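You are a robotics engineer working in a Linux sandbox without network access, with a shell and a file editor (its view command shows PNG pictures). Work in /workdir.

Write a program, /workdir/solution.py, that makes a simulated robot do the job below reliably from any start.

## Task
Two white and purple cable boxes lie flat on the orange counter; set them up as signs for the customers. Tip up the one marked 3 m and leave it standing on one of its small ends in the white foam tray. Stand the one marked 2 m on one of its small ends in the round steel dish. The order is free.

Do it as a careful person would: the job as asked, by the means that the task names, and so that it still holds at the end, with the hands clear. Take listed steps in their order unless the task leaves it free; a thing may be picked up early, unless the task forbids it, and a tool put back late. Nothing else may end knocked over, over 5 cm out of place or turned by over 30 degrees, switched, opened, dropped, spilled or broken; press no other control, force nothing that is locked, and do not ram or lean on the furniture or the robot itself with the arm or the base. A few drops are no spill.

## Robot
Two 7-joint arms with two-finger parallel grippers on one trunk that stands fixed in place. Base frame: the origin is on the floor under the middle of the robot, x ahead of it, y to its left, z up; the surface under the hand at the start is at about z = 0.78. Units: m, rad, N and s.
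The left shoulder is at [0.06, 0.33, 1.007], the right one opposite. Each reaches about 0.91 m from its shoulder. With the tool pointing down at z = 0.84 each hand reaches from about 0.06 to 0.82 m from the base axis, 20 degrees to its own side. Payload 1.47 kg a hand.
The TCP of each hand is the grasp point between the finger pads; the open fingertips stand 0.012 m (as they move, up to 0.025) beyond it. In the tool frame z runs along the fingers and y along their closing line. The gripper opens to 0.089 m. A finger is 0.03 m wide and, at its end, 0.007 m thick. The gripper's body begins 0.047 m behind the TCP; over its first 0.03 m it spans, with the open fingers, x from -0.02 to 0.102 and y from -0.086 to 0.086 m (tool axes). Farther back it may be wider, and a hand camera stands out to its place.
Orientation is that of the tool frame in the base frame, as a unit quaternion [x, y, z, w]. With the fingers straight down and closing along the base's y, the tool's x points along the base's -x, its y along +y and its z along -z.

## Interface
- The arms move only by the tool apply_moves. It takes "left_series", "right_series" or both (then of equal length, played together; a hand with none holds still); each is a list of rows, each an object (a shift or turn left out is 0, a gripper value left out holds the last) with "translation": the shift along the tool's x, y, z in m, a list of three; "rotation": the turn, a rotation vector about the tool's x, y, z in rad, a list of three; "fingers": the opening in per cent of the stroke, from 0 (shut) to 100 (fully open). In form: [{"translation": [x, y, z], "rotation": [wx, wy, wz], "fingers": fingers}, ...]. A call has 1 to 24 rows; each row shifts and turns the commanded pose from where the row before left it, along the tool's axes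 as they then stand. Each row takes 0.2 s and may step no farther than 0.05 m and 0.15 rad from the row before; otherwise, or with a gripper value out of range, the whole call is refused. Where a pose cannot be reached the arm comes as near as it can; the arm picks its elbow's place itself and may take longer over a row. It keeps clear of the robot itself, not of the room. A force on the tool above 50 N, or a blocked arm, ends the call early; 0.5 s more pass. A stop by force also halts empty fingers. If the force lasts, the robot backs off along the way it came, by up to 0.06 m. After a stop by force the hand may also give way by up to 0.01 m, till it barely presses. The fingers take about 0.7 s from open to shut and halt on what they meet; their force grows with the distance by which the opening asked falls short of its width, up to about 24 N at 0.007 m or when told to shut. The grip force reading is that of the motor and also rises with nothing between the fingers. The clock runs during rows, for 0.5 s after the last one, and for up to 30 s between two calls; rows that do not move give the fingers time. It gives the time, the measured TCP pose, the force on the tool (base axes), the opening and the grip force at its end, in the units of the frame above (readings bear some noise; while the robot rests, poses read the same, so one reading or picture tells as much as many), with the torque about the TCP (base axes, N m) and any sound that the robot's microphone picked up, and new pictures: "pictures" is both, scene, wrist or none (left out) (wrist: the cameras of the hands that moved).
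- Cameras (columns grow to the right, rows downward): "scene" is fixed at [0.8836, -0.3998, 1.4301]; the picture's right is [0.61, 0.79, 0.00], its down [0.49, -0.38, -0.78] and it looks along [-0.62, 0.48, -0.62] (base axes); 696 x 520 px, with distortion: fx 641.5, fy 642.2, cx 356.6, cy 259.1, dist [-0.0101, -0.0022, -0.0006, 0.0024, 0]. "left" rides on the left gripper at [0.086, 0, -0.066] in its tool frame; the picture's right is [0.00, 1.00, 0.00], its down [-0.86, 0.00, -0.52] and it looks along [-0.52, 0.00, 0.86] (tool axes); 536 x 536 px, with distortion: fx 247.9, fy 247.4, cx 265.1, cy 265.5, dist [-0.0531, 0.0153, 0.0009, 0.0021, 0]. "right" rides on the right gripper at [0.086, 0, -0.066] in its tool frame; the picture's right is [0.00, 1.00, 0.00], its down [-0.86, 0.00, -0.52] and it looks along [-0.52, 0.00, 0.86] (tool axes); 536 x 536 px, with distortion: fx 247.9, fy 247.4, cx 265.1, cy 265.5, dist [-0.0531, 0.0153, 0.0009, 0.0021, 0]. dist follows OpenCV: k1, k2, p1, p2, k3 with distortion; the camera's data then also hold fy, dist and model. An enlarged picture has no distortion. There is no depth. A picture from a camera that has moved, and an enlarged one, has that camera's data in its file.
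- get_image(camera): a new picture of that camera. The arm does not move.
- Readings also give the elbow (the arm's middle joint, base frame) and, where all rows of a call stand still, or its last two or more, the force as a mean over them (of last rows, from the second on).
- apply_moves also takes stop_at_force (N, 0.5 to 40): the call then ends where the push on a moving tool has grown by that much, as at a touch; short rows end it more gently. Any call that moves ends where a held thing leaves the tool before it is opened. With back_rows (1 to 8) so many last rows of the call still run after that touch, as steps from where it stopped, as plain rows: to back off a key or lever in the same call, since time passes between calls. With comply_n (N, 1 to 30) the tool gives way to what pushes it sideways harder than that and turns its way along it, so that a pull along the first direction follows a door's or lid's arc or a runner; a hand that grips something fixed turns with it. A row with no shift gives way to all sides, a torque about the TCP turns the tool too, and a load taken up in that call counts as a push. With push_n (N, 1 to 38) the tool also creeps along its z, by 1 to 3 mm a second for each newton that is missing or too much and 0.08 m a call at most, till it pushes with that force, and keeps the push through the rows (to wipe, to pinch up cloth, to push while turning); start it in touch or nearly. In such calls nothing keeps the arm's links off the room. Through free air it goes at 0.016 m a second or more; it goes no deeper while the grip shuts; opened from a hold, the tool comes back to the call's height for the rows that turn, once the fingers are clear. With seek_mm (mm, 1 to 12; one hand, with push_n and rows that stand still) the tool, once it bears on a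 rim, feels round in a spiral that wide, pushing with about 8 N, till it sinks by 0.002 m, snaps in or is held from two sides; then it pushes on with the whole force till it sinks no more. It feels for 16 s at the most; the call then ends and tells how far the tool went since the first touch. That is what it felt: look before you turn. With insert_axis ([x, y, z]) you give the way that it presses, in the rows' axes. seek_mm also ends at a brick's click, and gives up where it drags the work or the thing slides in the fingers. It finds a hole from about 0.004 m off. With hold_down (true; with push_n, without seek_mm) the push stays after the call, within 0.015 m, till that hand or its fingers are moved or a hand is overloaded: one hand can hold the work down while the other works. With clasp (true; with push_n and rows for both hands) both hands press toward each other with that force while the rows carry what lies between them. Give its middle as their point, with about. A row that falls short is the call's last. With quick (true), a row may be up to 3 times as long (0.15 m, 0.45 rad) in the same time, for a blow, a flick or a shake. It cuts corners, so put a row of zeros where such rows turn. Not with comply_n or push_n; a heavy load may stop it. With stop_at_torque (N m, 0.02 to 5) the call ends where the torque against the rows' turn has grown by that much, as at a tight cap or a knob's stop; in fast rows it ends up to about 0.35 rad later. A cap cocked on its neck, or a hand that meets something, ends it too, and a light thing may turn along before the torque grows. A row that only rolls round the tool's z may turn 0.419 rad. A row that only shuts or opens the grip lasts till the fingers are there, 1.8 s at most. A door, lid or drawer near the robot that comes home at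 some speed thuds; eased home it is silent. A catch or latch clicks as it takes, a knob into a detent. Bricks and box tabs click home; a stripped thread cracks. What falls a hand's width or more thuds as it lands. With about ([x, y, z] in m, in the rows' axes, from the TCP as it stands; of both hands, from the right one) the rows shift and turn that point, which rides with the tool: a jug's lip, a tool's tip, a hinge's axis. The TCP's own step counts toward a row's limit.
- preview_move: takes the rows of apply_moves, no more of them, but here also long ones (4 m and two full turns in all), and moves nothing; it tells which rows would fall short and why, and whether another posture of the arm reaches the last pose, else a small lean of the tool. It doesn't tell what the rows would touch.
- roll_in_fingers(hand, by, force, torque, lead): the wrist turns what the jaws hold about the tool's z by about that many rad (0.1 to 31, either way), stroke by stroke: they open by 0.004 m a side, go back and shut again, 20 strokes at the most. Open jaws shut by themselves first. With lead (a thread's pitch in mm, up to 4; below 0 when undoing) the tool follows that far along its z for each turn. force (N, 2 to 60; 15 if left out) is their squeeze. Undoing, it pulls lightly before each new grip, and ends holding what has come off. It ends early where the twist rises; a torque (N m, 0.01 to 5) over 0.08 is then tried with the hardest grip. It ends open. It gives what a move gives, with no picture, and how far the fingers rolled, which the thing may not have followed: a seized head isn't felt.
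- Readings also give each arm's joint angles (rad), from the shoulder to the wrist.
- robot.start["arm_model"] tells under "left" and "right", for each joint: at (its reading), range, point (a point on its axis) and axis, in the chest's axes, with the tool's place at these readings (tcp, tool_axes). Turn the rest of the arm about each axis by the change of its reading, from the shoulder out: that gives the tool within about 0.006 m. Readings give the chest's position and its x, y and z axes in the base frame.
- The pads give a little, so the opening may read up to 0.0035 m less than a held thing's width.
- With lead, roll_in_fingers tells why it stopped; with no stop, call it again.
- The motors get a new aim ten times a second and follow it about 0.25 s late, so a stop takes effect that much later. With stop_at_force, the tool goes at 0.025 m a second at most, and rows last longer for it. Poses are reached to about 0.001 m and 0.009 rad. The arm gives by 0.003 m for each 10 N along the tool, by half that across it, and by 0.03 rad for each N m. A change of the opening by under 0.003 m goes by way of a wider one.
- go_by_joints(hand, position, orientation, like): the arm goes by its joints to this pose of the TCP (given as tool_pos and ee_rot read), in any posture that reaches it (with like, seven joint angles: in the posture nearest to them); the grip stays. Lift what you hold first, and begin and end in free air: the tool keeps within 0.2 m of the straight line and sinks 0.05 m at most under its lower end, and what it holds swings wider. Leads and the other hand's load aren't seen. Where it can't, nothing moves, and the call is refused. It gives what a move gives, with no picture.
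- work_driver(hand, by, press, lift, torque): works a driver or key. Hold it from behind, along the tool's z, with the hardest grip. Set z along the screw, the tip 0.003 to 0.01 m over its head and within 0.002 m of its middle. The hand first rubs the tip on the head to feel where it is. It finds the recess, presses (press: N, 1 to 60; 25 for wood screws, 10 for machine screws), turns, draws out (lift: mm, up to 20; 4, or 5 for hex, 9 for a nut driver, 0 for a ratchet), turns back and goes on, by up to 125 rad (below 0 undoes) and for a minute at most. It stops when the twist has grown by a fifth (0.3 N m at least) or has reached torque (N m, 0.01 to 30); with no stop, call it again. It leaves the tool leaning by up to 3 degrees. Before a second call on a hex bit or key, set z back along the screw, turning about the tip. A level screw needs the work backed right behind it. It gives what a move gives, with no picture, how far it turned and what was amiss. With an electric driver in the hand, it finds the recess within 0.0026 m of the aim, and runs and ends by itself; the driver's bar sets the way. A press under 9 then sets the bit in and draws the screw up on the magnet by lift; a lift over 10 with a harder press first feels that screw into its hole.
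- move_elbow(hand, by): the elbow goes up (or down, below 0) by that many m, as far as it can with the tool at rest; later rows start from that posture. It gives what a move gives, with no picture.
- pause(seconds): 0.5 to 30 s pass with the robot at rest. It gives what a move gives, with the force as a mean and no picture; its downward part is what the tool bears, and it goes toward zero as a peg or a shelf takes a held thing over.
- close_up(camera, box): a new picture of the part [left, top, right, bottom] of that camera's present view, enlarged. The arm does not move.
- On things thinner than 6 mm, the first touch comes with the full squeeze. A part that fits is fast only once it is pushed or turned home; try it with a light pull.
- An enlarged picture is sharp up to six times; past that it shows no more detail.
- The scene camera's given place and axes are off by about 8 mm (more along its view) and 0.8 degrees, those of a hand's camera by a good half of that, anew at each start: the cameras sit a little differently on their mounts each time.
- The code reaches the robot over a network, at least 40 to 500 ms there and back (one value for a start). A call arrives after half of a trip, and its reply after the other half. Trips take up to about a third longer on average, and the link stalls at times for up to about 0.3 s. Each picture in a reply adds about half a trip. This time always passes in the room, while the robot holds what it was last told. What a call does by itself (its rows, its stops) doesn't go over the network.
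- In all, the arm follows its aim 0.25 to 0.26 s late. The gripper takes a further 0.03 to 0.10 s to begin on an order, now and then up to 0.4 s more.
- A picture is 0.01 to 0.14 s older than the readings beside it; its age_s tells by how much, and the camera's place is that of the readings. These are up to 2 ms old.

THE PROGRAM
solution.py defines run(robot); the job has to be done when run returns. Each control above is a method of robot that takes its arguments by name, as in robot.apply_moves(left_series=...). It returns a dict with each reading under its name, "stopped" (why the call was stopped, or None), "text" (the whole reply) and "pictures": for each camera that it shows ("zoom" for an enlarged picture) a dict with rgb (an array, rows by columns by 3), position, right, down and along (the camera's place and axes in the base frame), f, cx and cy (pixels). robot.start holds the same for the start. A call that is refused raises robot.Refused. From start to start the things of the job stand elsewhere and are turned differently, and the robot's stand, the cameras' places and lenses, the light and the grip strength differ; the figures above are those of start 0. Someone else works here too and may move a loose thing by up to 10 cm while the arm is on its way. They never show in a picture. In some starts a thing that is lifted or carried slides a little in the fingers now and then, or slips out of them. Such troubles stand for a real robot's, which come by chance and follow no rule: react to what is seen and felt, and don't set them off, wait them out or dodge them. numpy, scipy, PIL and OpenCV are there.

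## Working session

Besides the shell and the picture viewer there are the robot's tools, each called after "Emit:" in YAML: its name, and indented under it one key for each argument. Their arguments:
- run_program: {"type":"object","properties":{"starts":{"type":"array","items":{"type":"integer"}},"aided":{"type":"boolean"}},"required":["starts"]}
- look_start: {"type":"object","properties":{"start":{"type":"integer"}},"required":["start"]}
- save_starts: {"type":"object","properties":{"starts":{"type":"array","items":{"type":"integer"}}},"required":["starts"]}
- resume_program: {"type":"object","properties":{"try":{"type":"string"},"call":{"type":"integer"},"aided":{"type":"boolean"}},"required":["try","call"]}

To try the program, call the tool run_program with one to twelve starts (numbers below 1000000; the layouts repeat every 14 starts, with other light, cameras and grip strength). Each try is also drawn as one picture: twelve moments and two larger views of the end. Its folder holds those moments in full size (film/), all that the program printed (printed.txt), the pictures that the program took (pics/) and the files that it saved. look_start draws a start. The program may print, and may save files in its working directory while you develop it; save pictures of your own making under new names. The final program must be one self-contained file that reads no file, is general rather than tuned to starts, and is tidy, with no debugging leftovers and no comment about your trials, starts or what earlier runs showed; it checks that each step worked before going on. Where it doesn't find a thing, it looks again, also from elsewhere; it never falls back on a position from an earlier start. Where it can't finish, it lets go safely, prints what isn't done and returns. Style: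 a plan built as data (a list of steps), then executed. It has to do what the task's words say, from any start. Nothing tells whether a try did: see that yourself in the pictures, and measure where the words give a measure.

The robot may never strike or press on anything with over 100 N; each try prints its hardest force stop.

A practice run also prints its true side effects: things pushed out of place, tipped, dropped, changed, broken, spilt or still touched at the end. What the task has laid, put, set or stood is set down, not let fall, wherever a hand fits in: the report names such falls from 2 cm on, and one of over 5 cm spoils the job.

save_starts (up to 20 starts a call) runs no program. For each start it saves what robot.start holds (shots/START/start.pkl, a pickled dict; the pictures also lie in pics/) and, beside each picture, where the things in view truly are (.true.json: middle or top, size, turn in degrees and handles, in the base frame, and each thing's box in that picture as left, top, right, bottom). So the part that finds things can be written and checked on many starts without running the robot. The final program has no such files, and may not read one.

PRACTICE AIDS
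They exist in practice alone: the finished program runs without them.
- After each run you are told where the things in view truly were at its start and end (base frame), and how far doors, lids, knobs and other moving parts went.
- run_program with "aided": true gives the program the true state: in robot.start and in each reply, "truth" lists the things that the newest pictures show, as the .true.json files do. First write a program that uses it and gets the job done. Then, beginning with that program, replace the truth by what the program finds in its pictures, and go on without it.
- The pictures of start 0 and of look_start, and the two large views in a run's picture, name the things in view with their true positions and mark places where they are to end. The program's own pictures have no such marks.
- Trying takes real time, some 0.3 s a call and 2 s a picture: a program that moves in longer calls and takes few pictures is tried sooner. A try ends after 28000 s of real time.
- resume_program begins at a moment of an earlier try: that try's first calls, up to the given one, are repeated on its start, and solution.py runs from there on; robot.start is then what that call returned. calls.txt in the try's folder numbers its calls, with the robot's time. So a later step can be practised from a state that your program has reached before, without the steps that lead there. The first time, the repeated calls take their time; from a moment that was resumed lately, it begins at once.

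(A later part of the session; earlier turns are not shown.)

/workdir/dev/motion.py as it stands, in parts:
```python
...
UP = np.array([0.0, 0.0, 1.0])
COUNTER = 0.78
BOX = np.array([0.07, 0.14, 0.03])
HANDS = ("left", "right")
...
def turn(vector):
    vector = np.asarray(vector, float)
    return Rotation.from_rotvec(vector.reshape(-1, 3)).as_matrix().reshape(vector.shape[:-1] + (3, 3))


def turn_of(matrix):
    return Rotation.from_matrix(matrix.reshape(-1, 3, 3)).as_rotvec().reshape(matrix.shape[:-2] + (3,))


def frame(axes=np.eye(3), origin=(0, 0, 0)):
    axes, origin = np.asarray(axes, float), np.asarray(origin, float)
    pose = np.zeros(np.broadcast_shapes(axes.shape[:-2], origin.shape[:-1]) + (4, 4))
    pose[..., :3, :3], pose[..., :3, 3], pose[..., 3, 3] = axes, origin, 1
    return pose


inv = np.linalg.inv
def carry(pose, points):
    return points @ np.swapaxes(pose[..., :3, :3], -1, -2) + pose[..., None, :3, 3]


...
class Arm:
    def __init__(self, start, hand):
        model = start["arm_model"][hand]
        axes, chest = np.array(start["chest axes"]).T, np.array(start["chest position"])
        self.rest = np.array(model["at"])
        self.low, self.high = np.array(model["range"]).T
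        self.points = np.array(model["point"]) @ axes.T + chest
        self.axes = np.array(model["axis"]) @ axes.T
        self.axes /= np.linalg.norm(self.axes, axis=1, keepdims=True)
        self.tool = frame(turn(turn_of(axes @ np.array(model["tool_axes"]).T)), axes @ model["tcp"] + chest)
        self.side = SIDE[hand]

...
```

View /workdir/dev/m_scene0.png

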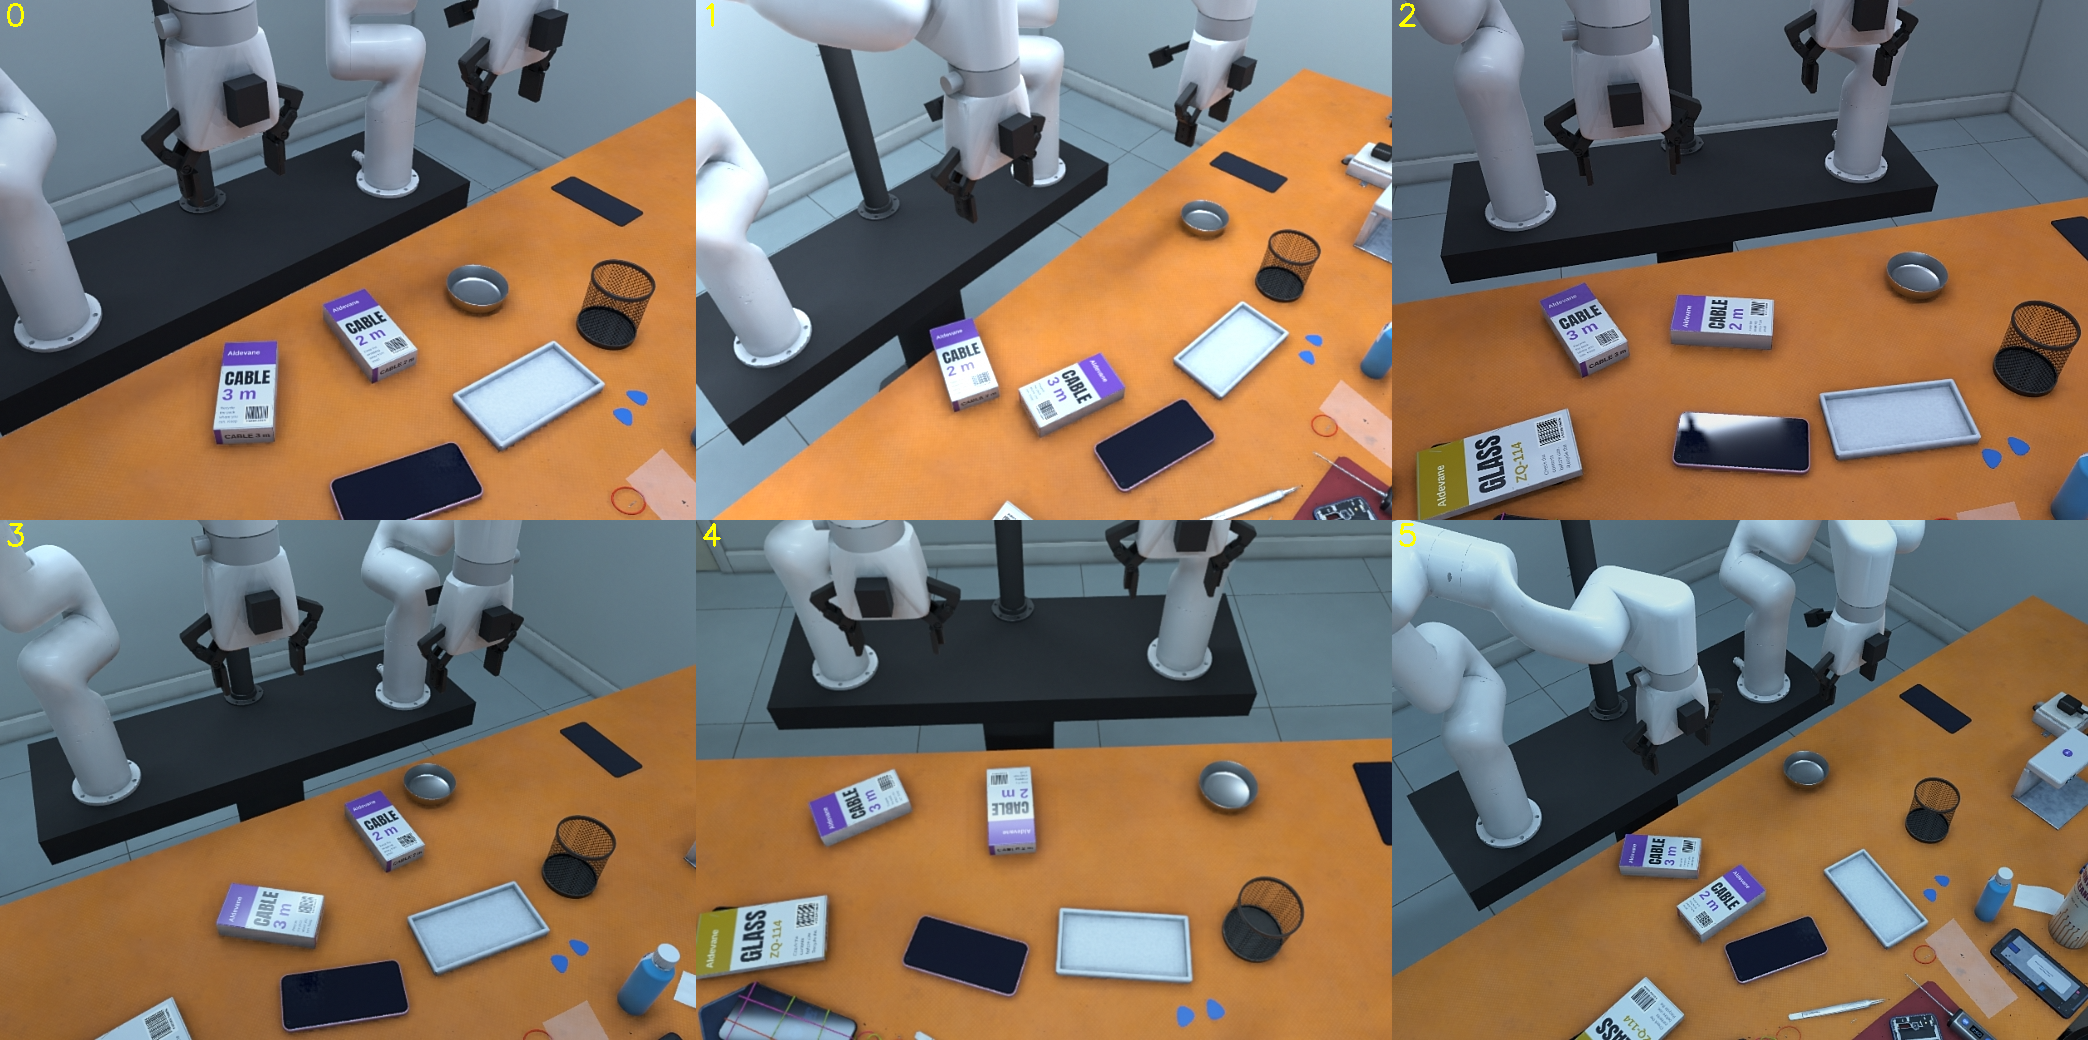

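```bash
cd /workdir/dev; cat > vision.py <<'E'
from motion import *
from scipy.optimize import least_squares
from functools import cached_property


def corners(low, high):
    return np.array(list(itertools.product(*zip(low, high))), float)


def unit(vectors):
    return vectors / np.maximum(np.linalg.norm(vectors, axis=-1, keepdims=True), 1e-12)


def ramp(value, low, high):
    return np.clip((value - low) / (high - low), 0, 1)


def nudge(x):
    return frame(turn(x[..., 3:]), x[..., :3])


def disc(radius):
    return cv2.getStructuringElement(cv2.MORPH_ELLIPSE, (2 * radius + 1, 2 * radius + 1))


def hand_solids(tool, gap):
    half = gap / 2
    finger = corners((-0.016, half, -0.04), (0.016, half + 0.012, 0.016 + (0.089 - gap) / 5))
    knuckle = np.vstack([corners((-0.012, half - 0.004, -0.045), (0.016, half + 0.02, -0.02)),
                         corners((-0.012, 0.04, -0.085), (0.012, half + 0.044, -0.055))])
    body = corners((-0.023, -0.052, -0.075), (0.023, 0.052, -0.045))
    return [carry(tool, solid) for solid in (finger, knuckle, finger * (1, -1, 1), knuckle * (1, -1, 1), body)]


class View:
    """A picture, free of distortion, with its camera's pose and the solids that block its sight."""

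    def __init__(self, camera, picture, mounts, blocking=()):
        self.camera, self.picture, self.mounts, self.blocking = camera, picture, mounts, list(blocking)
        axes = np.column_stack([picture[name] for name in ("right", "down", "along")])
        self.given = frame(turn(turn_of(axes)), picture["position"])
        self.lens = np.array([[picture["f"], 0, picture["cx"]],
                              [0, picture.get("fy", picture["f"]), picture["cy"]], [0, 0, 1]])
        self.rgb = cv2.undistort(picture["rgb"], self.lens, np.array(picture.get("dist", np.zeros(5)), float))
        self.smooth = cv2.GaussianBlur(self.rgb.astype(np.float32), (0, 0), 0.7)
        self.clear = np.pad(np.ones(np.array(self.rgb.shape[:2]) - 8, np.float32), 4)
        for solid in blocking:
            self.clear *= ~self.cover(solid, 3)

    def behind(self, solid):
        return View(self.camera, self.picture, self.mounts, self.blocking + [solid])

    @property
    def pose(self):
        return self.given @ self.mounts[self.camera]

    def project(self, points):
        pose = self.pose
        local = (points - pose[:3, 3]) @ (pose[:3, :3] @ self.lens.T)
        return np.where(local[..., 2:] > 0.005, local[..., :2] / np.maximum(local[..., 2:], 0.005), -1e4)

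    def cover(self, solid, spare):
        mask, pixels = np.zeros(self.rgb.shape[:2], np.uint8), self.project(solid)
        pixels = pixels[pixels[:, 0] > -1e4]
        if len(pixels) > 2:
            cv2.fillConvexPoly(mask, cv2.convexHull(np.rint(pixels).astype(np.int32)), 1)
        return cv2.dilate(mask, disc(spare)) > 0

    @cached_property
    def colours(self):
        """How orange, purple and pale each pixel is."""
        r, g, b = cv2.split(self.smooth)
        level = (r + g + b) / 3 + 10
        orange = ramp((r - b) / level, 0.5, 0.7) * ramp((g - b) / level, 0.15, 0.3)
        purple = ramp((r + b) / 2 - g, 10, 26) * ramp(np.minimum(r, b) - g, -5, 6) * ramp(b - g, 15, 30)
        pale = ramp(level, 45, 85) * ramp(np.ptp(self.smooth, axis=2) / level, 0.6, 0.4) * (1 - purple)
        return np.dstack([orange, purple, pale])

    @cached_property
    def edges(self):
        """Edge strength and direction (as a doubled angle), from coarse to fine."""
        root = np.sqrt(self.smooth)
        gx, gy = (cv2.Sobel(root, cv2.CV_32F, k, 1 - k, scale=1 / 8) for k in (1, 0))
        xx, xy, yy = (gx * gx).sum(2), (gx * gy).sum(2), (gy * gy).sum(2)
        field = np.dstack([xx - yy, 2 * xy]) / (xx + yy + 0.15)[..., None]
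        return [cv2.GaussianBlur(field, (0, 0), blur) for blur in (5, 2.5, 1)]


def sample(image, pixels):
    flat = np.clip(pixels, -9, 9999).astype(np.float32).reshape(-1, 2)
    values = cv2.remap(image, np.resize(flat, (len(flat) // 512 + 1, 512, 2)), None, cv2.INTER_LINEAR)
    return values.reshape((-1,) + image.shape[2:])[:len(flat)].reshape(pixels.shape[:-1] + image.shape[2:])


def plan_grid(cell, height):
    x, y = np.meshgrid(np.arange(0.15, 0.95, cell), np.arange(-0.65, 0.65, cell), indexing="ij")
    return np.stack([x, y, np.full_like(x, height)], -1)


def calibrate(views, mounts):
    """Finds how the cameras sit on their mounts: rays to the same feature have to meet."""
    cell = 0.001
    grid = plan_grid(cell, COUNTER + 0.015)
    sift, found = cv2.SIFT_create(1500, contrastThreshold=0.02), []
    for view in views:
        pixels = view.project(grid)
        steep = unit(view.pose[:3, 3] - grid)[..., 2] > 0.5
        usable = (sample(cv2.erode(view.clear, disc(14)), pixels) > 0.99) & steep & (grid[..., 0] > 0.25)
        keys, codes = sift.detectAndCompute(sample(view.rgb[..., 1], pixels), usable.astype(np.uint8))
        spots = grid[0, 0] + cell * np.array([(key.pt[1], key.pt[0], 0) for key in keys]).reshape(-1, 3)
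        found.append((spots, carry(inv(view.pose), spots), codes))
    index, rays = [], []
    for a, b in itertools.combinations(range(len(views)), 2):
        if min(len(found[a][0]), len(found[b][0])) < 2:
            continue
        for best, second in cv2.BFMatcher().knnMatch(found[a][2], found[b][2], k=2):
            i, j = best.queryIdx, best.trainIdx
            if best.distance < 0.75 * second.distance and np.linalg.norm(found[a][0][i] - found[b][0][j]) < 0.06:
                index.append((a, b))
                rays.append((found[a][1][i], found[b][1][j]))
    index, rays = np.array(index), np.array(rays)
    given = np.array([view.given for view in views])
    owner = [CAMERAS.index(view.camera) for view in views]
    spread = np.outer([1, 1, 2], [0.004, 0.004, 0.006, 0.008, 0.008, 0.008])

    def gaps(x):
        poses = (given @ nudge(x.reshape(3, 6) * spread)[owner])[index]
        world = (poses[..., :3, :3] @ rays[..., None])[..., 0]
        return np.sum(unit(np.cross(world[:, 0], world[:, 1])) * (poses[:, 1, :3, 3] - poses[:, 0, :3, 3]), 1)

    x = np.zeros(18)
    for noise in (0.005, 0.001, 0.0004):
        x = least_squares(lambda x: np.r_[gaps(x) / noise, 0.5 * x], x, loss="cauchy").x
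    mounts.update(zip(CAMERAS, nudge(x.reshape(3, 6) * spread)))
    return np.sum(np.abs(gaps(x)) < 0.001)


CAMERAS = HANDS + ("scene",)
PALE, PURPLE, ORANGE = (-0.5, -0.5, 1), (-0.5, 1, -0.3), (1, 0, -0.5)


class Shape:
    """A thing's looks: its edges as (from, to, normal, normal) and its surface as (point, normal, colour)."""

    def __init__(self, size, lines, surface, halo, pitch):
        self.size, self.halo = np.array(size), halo
        marks = [(a + (b - a) * share, unit(b - a), m, n) for a, b, m, n in np.array(lines, float)
                 for count in [int(np.ceil(np.linalg.norm(b - a) / pitch))] for share in (np.arange(count) + 0.5) / count]
        self.points, self.tangents, *self.faces = np.array(marks).swapaxes(0, 1)
        self.spots, self.normals, self.wanted = np.array(surface, float).swapaxes(0, 1)

    def outline(self, view, poses):
        """Where the edges' points fall in a view, the edges' normals there, and which can be seen."""
        sight = unit(carry(inv(poses), view.pose[None, :3, 3]) - self.points)
        facing = np.maximum(*[(sight * normals).sum(-1) for normals in self.faces])
        pixels = view.project(carry(poses, self.points))
        along = unit(view.project(carry(poses, self.points + 1e-3 * self.tangents)) - pixels)
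        return pixels, along[..., ::-1] * (1, -1), ramp(facing, 0.1, 0.3) * sample(view.clear, pixels)

    def match(self, views, poses, fineness=2):
        """For each pose, how well the edges and the colours agree with the views (each up to 1)."""
        sums = 0
        for view in views:
            pixels, normals, seen = self.outline(view, poses)
            field, (x, y) = sample(view.edges[fineness], pixels), np.moveaxis(normals, -1, 0)
            edge = field[..., 0] * (x * x - y * y) + field[..., 1] * 2 * x * y
            pixels = view.project(carry(poses, self.spots))
            facing = (unit(carry(inv(poses), view.pose[None, :3, 3]) - self.spots) * self.normals).sum(-1)
            shown = ramp(facing, 0.1, 0.7) * sample(view.clear, pixels)
            colour = (sample(view.colours, pixels) * self.wanted).sum(-1)
            sums = sums + np.array([part.sum(-1) for part in (edge * seen, seen, colour * shown, shown)])
        return np.array([sums[0] / (sums[1] + 4), sums[2] / (sums[3] + 4)])

    def search(self, views, pose, spread):
        """Random search round a pose; spread holds the likely shifts and turns in the thing's own axes."""
        rng, best, width = np.random.default_rng(0), np.zeros(6), np.ones(6)
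        for fineness, count in ((0, 400), (0, 200), (0, 100), (1, 100), (1, 100), (1, 60), (2, 60), (2, 60)):
            x = np.vstack([best, best + width * rng.standard_normal((count, 6))])
            score = self.match(views, pose @ nudge(x * spread), fineness)
            order = np.argsort(0.004 * (x * x).sum(1) - score[0] * (3 - fineness) - score[1])
            best, width = x[order[0]], 0.3 * width + 0.5 * np.sqrt(np.mean((x[order[1:8]] - x[order[0]]) ** 2, 0))
        return best

    def polish(self, views, pose, spread, x):
        """Pulls the edges onto the nearest steps of colour."""
        steps = np.arange(-8, 8.1, 0.5)
        for reach in (3, 2, 1.5, 1):
            found = []
            for view in views:
                pixels, normals, seen = self.outline(view, pose @ nudge(x * spread))
                profile = np.sqrt(sample(view.smooth, pixels[:, None] + steps[:, None] * normals[:, None]))
                strength = np.linalg.norm(profile[:, 2:] - profile[:, :-2], axis=2)
                peaks = (strength[:, 1:-1] >= strength[:, 2:]) & (strength[:, 1:-1] > strength[:, :-2])
                merit = peaks * np.sqrt(strength[:, 1:-1]) * np.exp(-0.5 * (steps[2:-2] / reach) ** 2)
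                at = merit.argmax(1)
                a, b, c = (strength[np.arange(len(at)), at + k] for k in range(3))
                offset = steps[at + 2] + 0.25 * np.clip((c - a) / np.maximum(2 * b - a - c, 1e-6), -1, 1)
                found.append((view, pixels + offset[:, None] * normals, normals, seen * ramp(b, 0.1, 0.5)))

            def misses(x):
                points = carry(pose @ nudge(x * spread), self.points)
                return np.concatenate([weight * ((view.project(points) - goal) * normals).sum(1) * 2 / reach
                                       for view, goal, normals, weight in found] + [x])

            x = least_squares(misses, x, loss="soft_l1", max_nfev=8).x
        return x

    def fit(self, views, pose, spread):
        """The best pose near a guess, and how well it matches."""
        views = [view for view in views if self.outline(view, pose)[2].sum() > 8]
        if not views:
            return pose, np.zeros(2)
        pose = pose @ nudge(self.polish(views, pose, spread, self.search(views, pose, spread)) * spread)
        return pose, self.match(views, pose)

    def propose(self, views, axes, count):
        """Likely poses on the counter, judged by colour alone, of the thing resting with these axes."""
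        cell, height = 0.004, np.abs(axes[2]) @ self.size
        shown = self.normals @ axes[2] > (0.5 if height < 0.05 else -0.5)
        halo = self.halo(np.abs(axes) @ self.size / 2 + (0.012, 0.012, 0))
        points = np.vstack([self.spots[shown] @ axes.T, halo])
        wanted = np.vstack([self.wanted[shown] / shown.sum(), np.tile(ORANGE, (len(halo), 1)) * 0.5 / len(halo)])
        levels = np.round(points[:, 2] + COUNTER + height / 2, 3)
        plans = {level: np.pad(plan_colours(views, plan_grid(cell, level)), ((40, 40), (40, 40), (0, 0)))
                 for level in set(levels)}
        layers = [plans[level] @ weights.astype(np.float32) for level, weights in zip(levels, wanted)]
        grid, turns = plan_grid(cell, COUNTER + height / 2), turn(np.radians(np.arange(0, 360, 8))[:, None] * UP)
        rows, columns = grid.shape[:2]
        scores = np.array([sum(layer[i:i + rows, j:j + columns] for layer, (i, j) in zip(layers, offsets))
                           for offsets in np.rint((points @ turns.swapaxes(1, 2))[..., :2] / cell).astype(int) + 40])
        best, poses = scores.max(0), []
        for _ in range(count):
            i, j = np.unravel_index(best.argmax(), best.shape)
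            poses.append((frame(turns[scores[:, i, j].argmax()] @ axes, grid[i, j]), best[i, j]))
            best[np.linalg.norm(grid - grid[i, j], axis=2) < 0.06] = -9
        return poses


def plan_colours(views, grid):
    colours, weight = 0, 0.3
    for view in views:
        pixels = view.project(grid)
        seen = (sample(view.clear, pixels) * unit(view.pose[:3, 3] - grid)[..., 2])[..., None]
        colours, weight = colours + seen * sample(view.colours, pixels), weight + seen
    return (colours / weight).astype(np.float32)


def oblong(half, count=6):
    x, y, z = half
    tips = np.array([(x, y, z), (-x, y, z), (-x, -y, z), (x, -y, z)])
    return np.vstack([np.linspace(a, b, count, endpoint=False) for a, b in zip(tips, np.roll(tips, -1, 0))])


def circle(half, count=24):
    angle = np.arange(count) * 2 * np.pi / count
    return np.column_stack([np.cos(angle), np.sin(angle), np.ones(count)]) * half


def loop(points):
    return [(a, b, UP, UP) for a, b in zip(points, np.roll(points, -1, 0))]


def box_shape():
    half, axes, lines, surface = BOX / 2, np.eye(3), [], []
    for k in range(3):
        along, u, v = np.roll(axes, -k, 0)
        for m, n in itertools.product((u, -u), (v, -v)):
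            lines.append(((m + n - along) * half, (m + n + along) * half, m, n))
        ticks = [np.linspace(-a + 0.004, a - 0.004, int(a * 130) + 1) for a in (half @ u, half @ v)]
        for normal, a, b in itertools.product((along, -along), *ticks):
            point = normal * half + a * u + b * v
            surface.append((point, normal, PURPLE if normal[2] > 0 and point[1] > BAND else PALE))
    lines.append(((-half[0], BAND, half[2]), (half[0], BAND, half[2]), UP, UP))
    return Shape(BOX, lines, surface, oblong, 0.008)


def holder_shape(size, outline, count):
    half = np.array(size) / 2
    inside = np.vstack([outline((half - (inset, inset, 0))) for inset in (0.005, 0.018)] + [outline(half * (0.3, 0.3, 1))[::3]])
    return Shape(size, loop(outline(half, count)), [(point, UP, PALE) for point in inside], outline, 0.008)


BAND = 0.031
CABLE_BOX = box_shape()
TRAY = holder_shape((0.18, 0.092, 0.014), oblong, 1)
DISH = holder_shape((0.09, 0.09, 0.025), circle, 48)
E
cat > data.py <<'E'
import pickle,glob,re,time
from vision import *
np.set_printoptions(precision=2,suppress=True,linewidth=170)
def tool_of(r,h): return frame(Rotation.from_quat(r[h+'_ee_rot']).as_matrix(),r[h+'_tool_pos'])
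def load(path):
    L=pickle.load(open(path+'/log.pkl','rb')); mounts={h:np.eye(4) for h in CAMERAS}; out=[]
    for tag,k,r in L:
        for h in CAMERAS:
            if h in r.get('pictures',{}) and 'left_ee_rot' in r:
                v=View(h,r['pictures'][h],mounts,hand_solids(tool_of(r,h),r[h+'_finger_gap']) if h in HANDS else []); v.tag=tag.split(':')[0]; v.truth=r.get('truth'); v.t=r['t']; v.r=r; out.append(v)
    return out,mounts
def survey_of(V): return [v for v in V if v.tag in('start','survey') and v.camera!='scene']+[[v for v in V if v.tag=='scene' and v.camera=='scene'][0]]
def calibrated(path):
    import os
    V,m=load(path); f=path+'/mounts.pkl'
    if os.path.exists(f): m.update(pickle.load(open(f,'rb')))
    else:
        t=time.time(); n=calibrate(survey_of(V),m); print('calib',n,round(time.time()-t,1),[np.r_[x[:3,3]*1e3,np.degrees(turn_of(x[:3,:3]))].round(1) for x in m.values()]); pickle.dump(m,open(f,'wb'))
    return V
RUNS=sorted(glob.glob('/workdir/runs/00[45]_start*'),key=lambda p:int(p.split('start')[1]))
def draw(v,shape,pose,im=None,col=(0,255,0),k=1):
    if im is None: im=cv2.resize(v.rgb,None,fx=k,fy=k,interpolation=cv2.INTER_CUBIC)
    px,n,seen=shape.outline(v,pose)
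    for p,s in zip(px,seen):
        if s>0.3: cv2.circle(im,tuple(np.rint(((p+.5)*k-.5)*4).astype(int)),4,col,-1,cv2.LINE_AA,2)
    return im
E
cat > t6.py <<'E'
from data import *; from aid import *
for p in RUNS:
    V=calibrated(p); S=survey_of(V); T=S[-1].truth
    for name,shape,n,spread in (('boxed cable',CABLE_BOX,3,[.004,.004,.001,.005,.005,.06]),('foam screen tray',TRAY,2,[.004,.004,.001,.002,.002,.06]),('steel screw dish',DISH,2,[.004,.004,.001,.002,.002,.001])):
        t0=time.time(); P=shape.propose(S,np.eye(3),n); t1=time.time()
        for pose,sc in P:
            f,m=shape.fit(S,pose,np.array(spread))
            t=min((t for t in T if t['name']==name),key=lambda t:np.linalg.norm(f[:3,3]-t['centre']))
            dy=(np.degrees(np.arctan2(f[1,0],f[0,0]))-t['yaw']+90)%180-90
            print(p[-7:],name[:5],f"{sc:.2f}",m,(f[:3,3]-t['centre'])*1e3,f"{dy:.1f} tilt {np.degrees(np.arccos(f[2,2])):.1f}  {t1-t0:.1f} {time.time()-t1:.1f}")
E
python t6.py
```

```text
calib 1575 3.4 [array([-3.8,  0.4, -7.8, -0.3,  0. , -0.2]), array([-2.9,  0.5, -8.9,  0.1,  0.1, -0.8]), array([ -2. ,  -4.1, -15.5,  -0.7,   0.5,  -0.2])]
_start0 boxed 1.35 [0.77 0.97] [ 0.79  0.54 -0.14] -0.3 tilt 0.3  0.5 0.7
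_start0 boxed 1.33 [0.8  0.96] [ 0.79 -0.52  0.  ] 0.4 tilt 0.3  0.5 1.2
_start0 boxed 0.80 [0.14 0.22] [ 54.94 190.19   1.27] 6.8 tilt 7.0  0.5 1.7
_start0 foam  1.41 [0.89 0.99] [ 0.83  1.04 -1.54] 0.1 tilt 1.4  0.2 0.2
_start0 foam  0.85 [0.66 0.59] [ -26.47 -497.55   -4.02] 12.6 tilt 0.3  0.2 0.4
_start0 steel 1.42 [0.81 0.99] [ 0.29  1.   -0.44] -8.0 tilt 2.5  0.2 0.2
_start0 steel 1.16 [0.25 0.91] [  -2.41 -194.88    2.84] -52.0 tilt 0.2  0.2 0.5
calib 1271 3.7 [array([ 1.4,  4.6, -2.4, -0.2, -0.1, -0.5]), array([ 3.1, -1.8, -9. , -0.6,  0.2, -0.6]), array([ 4.7,  3.3, -9.2, -1.1,  0.1,  0.2])]
_start1 boxed 1.29 [0.77 0.92] [ 0.6  -0.74  0.47] 0.4 tilt 0.8  0.4 0.7
_start1 boxed 1.09 [0.74 0.91] [ 1.32 -0.59  0.75] -0.6 tilt 0.7  0.4 1.0
_start1 boxed 0.78 [0.18 0.26] [-77.42 500.83  -0.63] 28.7 tilt 0.1  0.4 1.5
_start1 foam  1.41 [0.87 0.99] [ 0.99  0.92 -1.36] 0.2 tilt 2.4  0.2 0.2
_start1 foam  0.89 [0.68 0.77] [ -27.35 -492.46    3.36] 12.2 tilt 0.3  0.2 0.4
_start1 steel 1.37 [0.78 0.97] [-0.26  0.71  1.12] 53.0 tilt 1.7  0.2 0.1
_start1 steel 1.19 [0.26 0.89] [  57.73 -495.52    2.51] -27.0 tilt 0.2  0.2 0.3
calib 1660 4.0 [array([ 1.4,  1.7,  7.5, -0.1,  0.1, -0.6]), array([-3.2,  5.5, -0.2, -0.3, -0.4,  0.1]), array([-7.4, -6.8, -7.9, -0.2,  0.7, -1.1])]
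_start2 boxed 1.36 [0.78 0.96] [ 0.25  1.09 -0.05] 0.1 tilt 0.4  0.5 1.1
_start2 boxed 1.30 [0.77 0.96] [ 1.03  0.45 -0.21] 0.1 tilt 0.3  0.5 1.8
_start2 boxed 0.79 [0.36 0.32] [187.94 -89.27  -2.49] 76.2 tilt 0.3  0.5 2.4
_start2 foam  1.38 [0.86 0.99] [-0.63  1.78 -2.3 ] -0.0 tilt 1.4  0.3 0.3
_start2 foam  0.92 [0.78 0.75] [ -45.54 -477.21    4.67] 13.2 tilt 0.5  0.3 0.6
_start2 steel 1.40 [0.8  0.98] [-1.47  0.81 -1.36] 39.0 tilt 2.4  0.2 0.1
_start2 steel 1.16 [0.26 0.89] [  30.16 -287.43   -5.47] -25.0 tilt 0.4  0.2 0.4
calib 1853 3.1 [array([-4.8, -2.8, -6.6, -0.3, -0.1, -0.1]), array([ 1.3, -0.3, -0.6, -0.3,  0.3, -0.6]), array([-1.7,  0.4, -3.1,  0. ,  0.7,  0.1])]
_start3 boxed 1.34 [0.75 0.92] [ 0.98  0.5  -0.77] -0.2 tilt 0.2  0.4 0.8
_start3 boxed 1.29 [0.77 0.93] [ 0.79  0.37 -0.75] 0.3 tilt 0.5  0.4 1.3
_start3 boxed 0.76 [0.11 0.47] [241.3   83.94  -9.13] -3.6 tilt 2.7  0.4 1.8
_start3 foam  1.40 [0.88 0.98] [ 0.64  0.51 -1.56] -0.0 tilt 1.1  0.2 0.2
_start3 foam  0.82 [0.65 0.64] [ -27.27 -497.31   -3.77] 12.9 tilt 0.9  0.2 0.4
_start3 steel 1.38 [0.77 0.94] [0.9  0.65 0.23] 17.0 tilt 1.1  0.2 0.2
_start3 steel 1.17 [0.28 0.89] [  82.91 -128.58    1.83] -23.0 tilt 0.8  0.2 0.4
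calib 1403 3.4 [array([-1.1, -3.8, -7.2,  0.3,  0.2, -0.1]), array([ 2.7,  1.6, -4.2, -0.7,  0.3,  0.2]), array([ 4.8, -3.5, 18.6, -0.5,  0.3,  0.2])]
_start4 boxed 1.35 [0.77 0.94] [-0.57  0.65  0.83] 0.4 tilt 0.4  0.5 0.8
_start4 boxed 1.30 [0.79 0.96] [0.34 0.65 0.85] 0.4 tilt 0.5  0.5 1.3
_start4 boxed 0.82 [0.19 0.27] [197.34 -67.75   4.14] -19.0 tilt 0.6  0.5 1.8
_start4 foam  1.41 [0.88 0.99] [-0.46  1.45 -1.04] 0.2 tilt 1.2  0.2 0.2
_start4 foam  0.94 [0.84 0.82] [ -26.91 -496.12    6.08] 13.1 tilt 0.6  0.2 0.4
_start4 steel 1.39 [0.82 0.98] [-2.33  1.5  -0.82] 19.0 tilt 2.7  0.2 0.2
_start4 steel 1.17 [0.24 0.9 ] [   1.96 -347.09    1.38] -1.0 tilt 0.0  0.2 0.4
calib 1302 3.7 [array([ 1.2, -3.7, 13.2,  0.4, -0.1,  0.1]), array([ -0.1,   2.3, -15. ,  -0.2,  -0. ,  -0.1]), array([ 8. , -3.6, -1.2, -1. ,  0.4, -0.7])]
_start5 boxed 1.31 [0.76 0.93] [-0.62 -0.84 -0.92] 0.4 tilt 0.5  0.5 0.7
_start5 boxed 1.21 [0.76 0.95] [-0.02  0.31 -1.05] -0.0 tilt 0.2  0.5 1.3
_start5 boxed 0.79 [0.23 0.33] [  74.6  -220.18   -0.44] 3.8 tilt 1.2  0.5 1.7
_start5 foam  1.36 [0.88 0.98] [-0.64 -1.28 -3.34] 0.2 tilt 0.3  0.2 0.3
_start5 foam  0.90 [0.68 0.61] [ -67.45 -479.61   -1.18] -74.9 tilt 0.8  0.2 0.5
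_start5 steel 1.39 [0.79 0.96] [ 0.3  -0.84 -1.85] 17.0 tilt 1.7  0.2 0.2
_start5 steel 1.14 [0.28 0.92] [ 132.31 -347.31   -5.41] 73.0 tilt 0.0  0.2 0.4
calib 1561 3.8 [array([-0.7, -1.4,  3.5, -0.1,  0.3,  0. ]), array([ -2.9,  -2.2, -10.9,   0.2,  -0.1,  -0.2]), array([-9.8, 10. ,  0.2,  0.5,  0.4,  0.5])]
_start6 boxed 1.33 [0.77 0.92] [0.85 0.3  0.17] -0.0 tilt 0.5  0.5 0.9
_start6 boxed 1.27 [0.79 0.94] [ 1.25 -0.03  1.31] 0.6 tilt 0.5  0.5 1.5
_start6 boxed 0.79 [0.14 0.21] [-31.58 206.68   0.2 ] 3.5 tilt 4.6  0.5 2.1
_start6 foam  1.42 [0.88 0.99] [ 0.39  1.31 -1.11] 0.2 tilt 1.9  0.2 0.3
_start6 foam  0.98 [0.62 0.69] [ -25.91 -495.88   -1.61] 12.8 tilt 0.6  0.2 0.5
_start6 steel 1.41 [0.77 0.96] [-0.66  0.09 -0.15] 61.0 tilt 2.4  0.2 0.2
_start6 steel 1.16 [0.25 0.88] [  84.7  -197.28    2.48] 41.0 tilt 0.8  0.2 0.5
calib 1380 3.9 [array([-5.1,  0.4, -4.8, -0.3,  0. , -0.8]), array([ 4.8,  1.6,  2.8,  0.5,  0.4, -0.3]), array([ 2.4, 10.1, -3.7,  0.3,  0.1, -0.8])]
_start7 boxed 1.29 [0.79 0.93] [ 0.04  1.25 -1.22] -0.2 tilt 0.3  0.5 0.9
_start7 boxed 1.29 [0.8  0.94] [ 0.11  0.82 -1.14] 0.1 tilt 0.2  0.5 1.7
_start7 boxed 0.78 [0.34 0.36] [ 176.87 -141.97    2.58] -56.2 tilt 1.8  0.5 2.3
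_start7 foam  1.40 [0.88 0.99] [ 0.1   1.17 -3.1 ] 0.3 tilt 1.4  0.3 0.4
_start7 foam  0.92 [0.7  0.62] [ -27.99 -489.32    3.67] 12.5 tilt 0.3  0.3 0.6
_start7 steel 1.40 [0.8  0.99] [-0.47  0.37  0.1 ] 35.0 tilt 1.1  0.3 0.3
_start7 steel 1.16 [0.27 0.89] [ 109.34 -235.37    2.83] 87.0 tilt 0.1  0.3 0.6
calib 1391 4.3 [array([ 1.8,  4.8, -6. ,  0.6, -0.4,  0.3]), array([-0.7,  1.8,  7.8, -0.4,  0.4, -0.2]), array([ 6.7, -1.6,  0.3,  0.3,  0. , -0.6])]
_start8 boxed 1.34 [0.77 0.96] [-0.56  0.35 -0.69] 0.1 tilt 0.5  0.5 0.9
_start8 boxed 1.16 [0.72 0.93] [ 1.32 -0.31 -0.09] 0.1 tilt 0.4  0.5 1.3
_start8 boxed 0.74 [0.15 0.47] [243.09  59.31  -3.87] -29.8 tilt 6.8  0.5 1.9
_start8 foam  1.40 [0.87 0.99] [-0.55  1.6  -2.32] 0.2 tilt 0.9  0.2 0.4
_start8 foam  0.84 [0.17 0.68] [-331.88  148.34    2.64] 59.4 tilt 0.7  0.2 0.6
_start8 steel 1.30 [0.75 0.97] [-0.41  0.36 -0.1 ] 71.0 tilt 0.1  0.2 0.2
_start8 steel 1.17 [0.26 0.9 ] [  50.16 -147.62    0.85] -73.0 tilt 0.1  0.2 0.4
calib 1734 3.7 [array([ 0.1,  2.3, -0. ,  0.1, -0.3, -0.2]), array([-2.6,  3.8,  0.9, -0.5,  0.1, -0.6]), array([-9.3,  4.5,  9.5,  0.7,  0.3, -0. ])]
_start9 boxed 1.35 [0.78 0.92] [ 1.17 -0.43 -0.46] -0.2 tilt 1.3  0.4 0.7
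_start9 boxed 1.29 [0.77 0.95] [ 0.27  0.68 -0.64] 0.4 tilt 0.1  0.4 1.2
_start9 boxed 0.78 [0.21 0.22] [ 129.5  -129.06    0.46] -27.4 tilt 2.9  0.4 1.7
_start9 foam  1.41 [0.88 0.99] [ 0.07  0.96 -1.75] 0.2 tilt 1.7  0.2 0.2
_start9 foam  0.97 [0.83 0.81] [ -26.52 -495.97    4.63] 13.2 tilt 1.1  0.2 0.4
_start9 steel 1.19 [0.73 0.96] [-0.04  0.62 -0.88] 16.0 tilt 2.4  0.2 0.2
_start9 steel 1.17 [0.29 0.89] [  54.61 -281.24    1.06] -52.0 tilt 0.4  0.2 0.4
calib 1322 2.9 [array([-0.5,  2.3, -1.7, -0.3, -0.1, -0. ]), array([-2.1, -2.1,  2.4, -0. ,  0.2,  0.5]), array([13.2, -1. , 18.7, -1.4, -0.1,  0.2])]
start10 boxed 1.36 [0.79 0.96] [-0.06 -0.22 -1.25] -0.1 tilt 0.6  0.5 0.8
start10 boxed 1.35 [0.79 0.96] [ 1.08 -0.51 -0.79] -0.4 tilt 1.2  0.5 1.3
start10 boxed 0.78 [0.25 0.56] [198.74  79.69  -0.93] 40.9 tilt 3.1  0.5 1.8
start10 foam  1.40 [0.89 0.99] [ 0.34 -0.36 -2.06] -0.6 tilt 0.9  0.2 0.2
start10 foam  1.00 [0.73 0.7 ] [ -62.72 -444.07    4.83] 89.2 tilt 0.1  0.2 0.4
start10 steel 1.38 [0.77 0.97] [ 0.29  0.09 -1.38] 62.0 tilt 0.1  0.2 0.1
start10 steel 1.17 [0.26 0.93] [  57.05 -235.98   -2.28] -54.0 tilt 0.0  0.2 0.4
```

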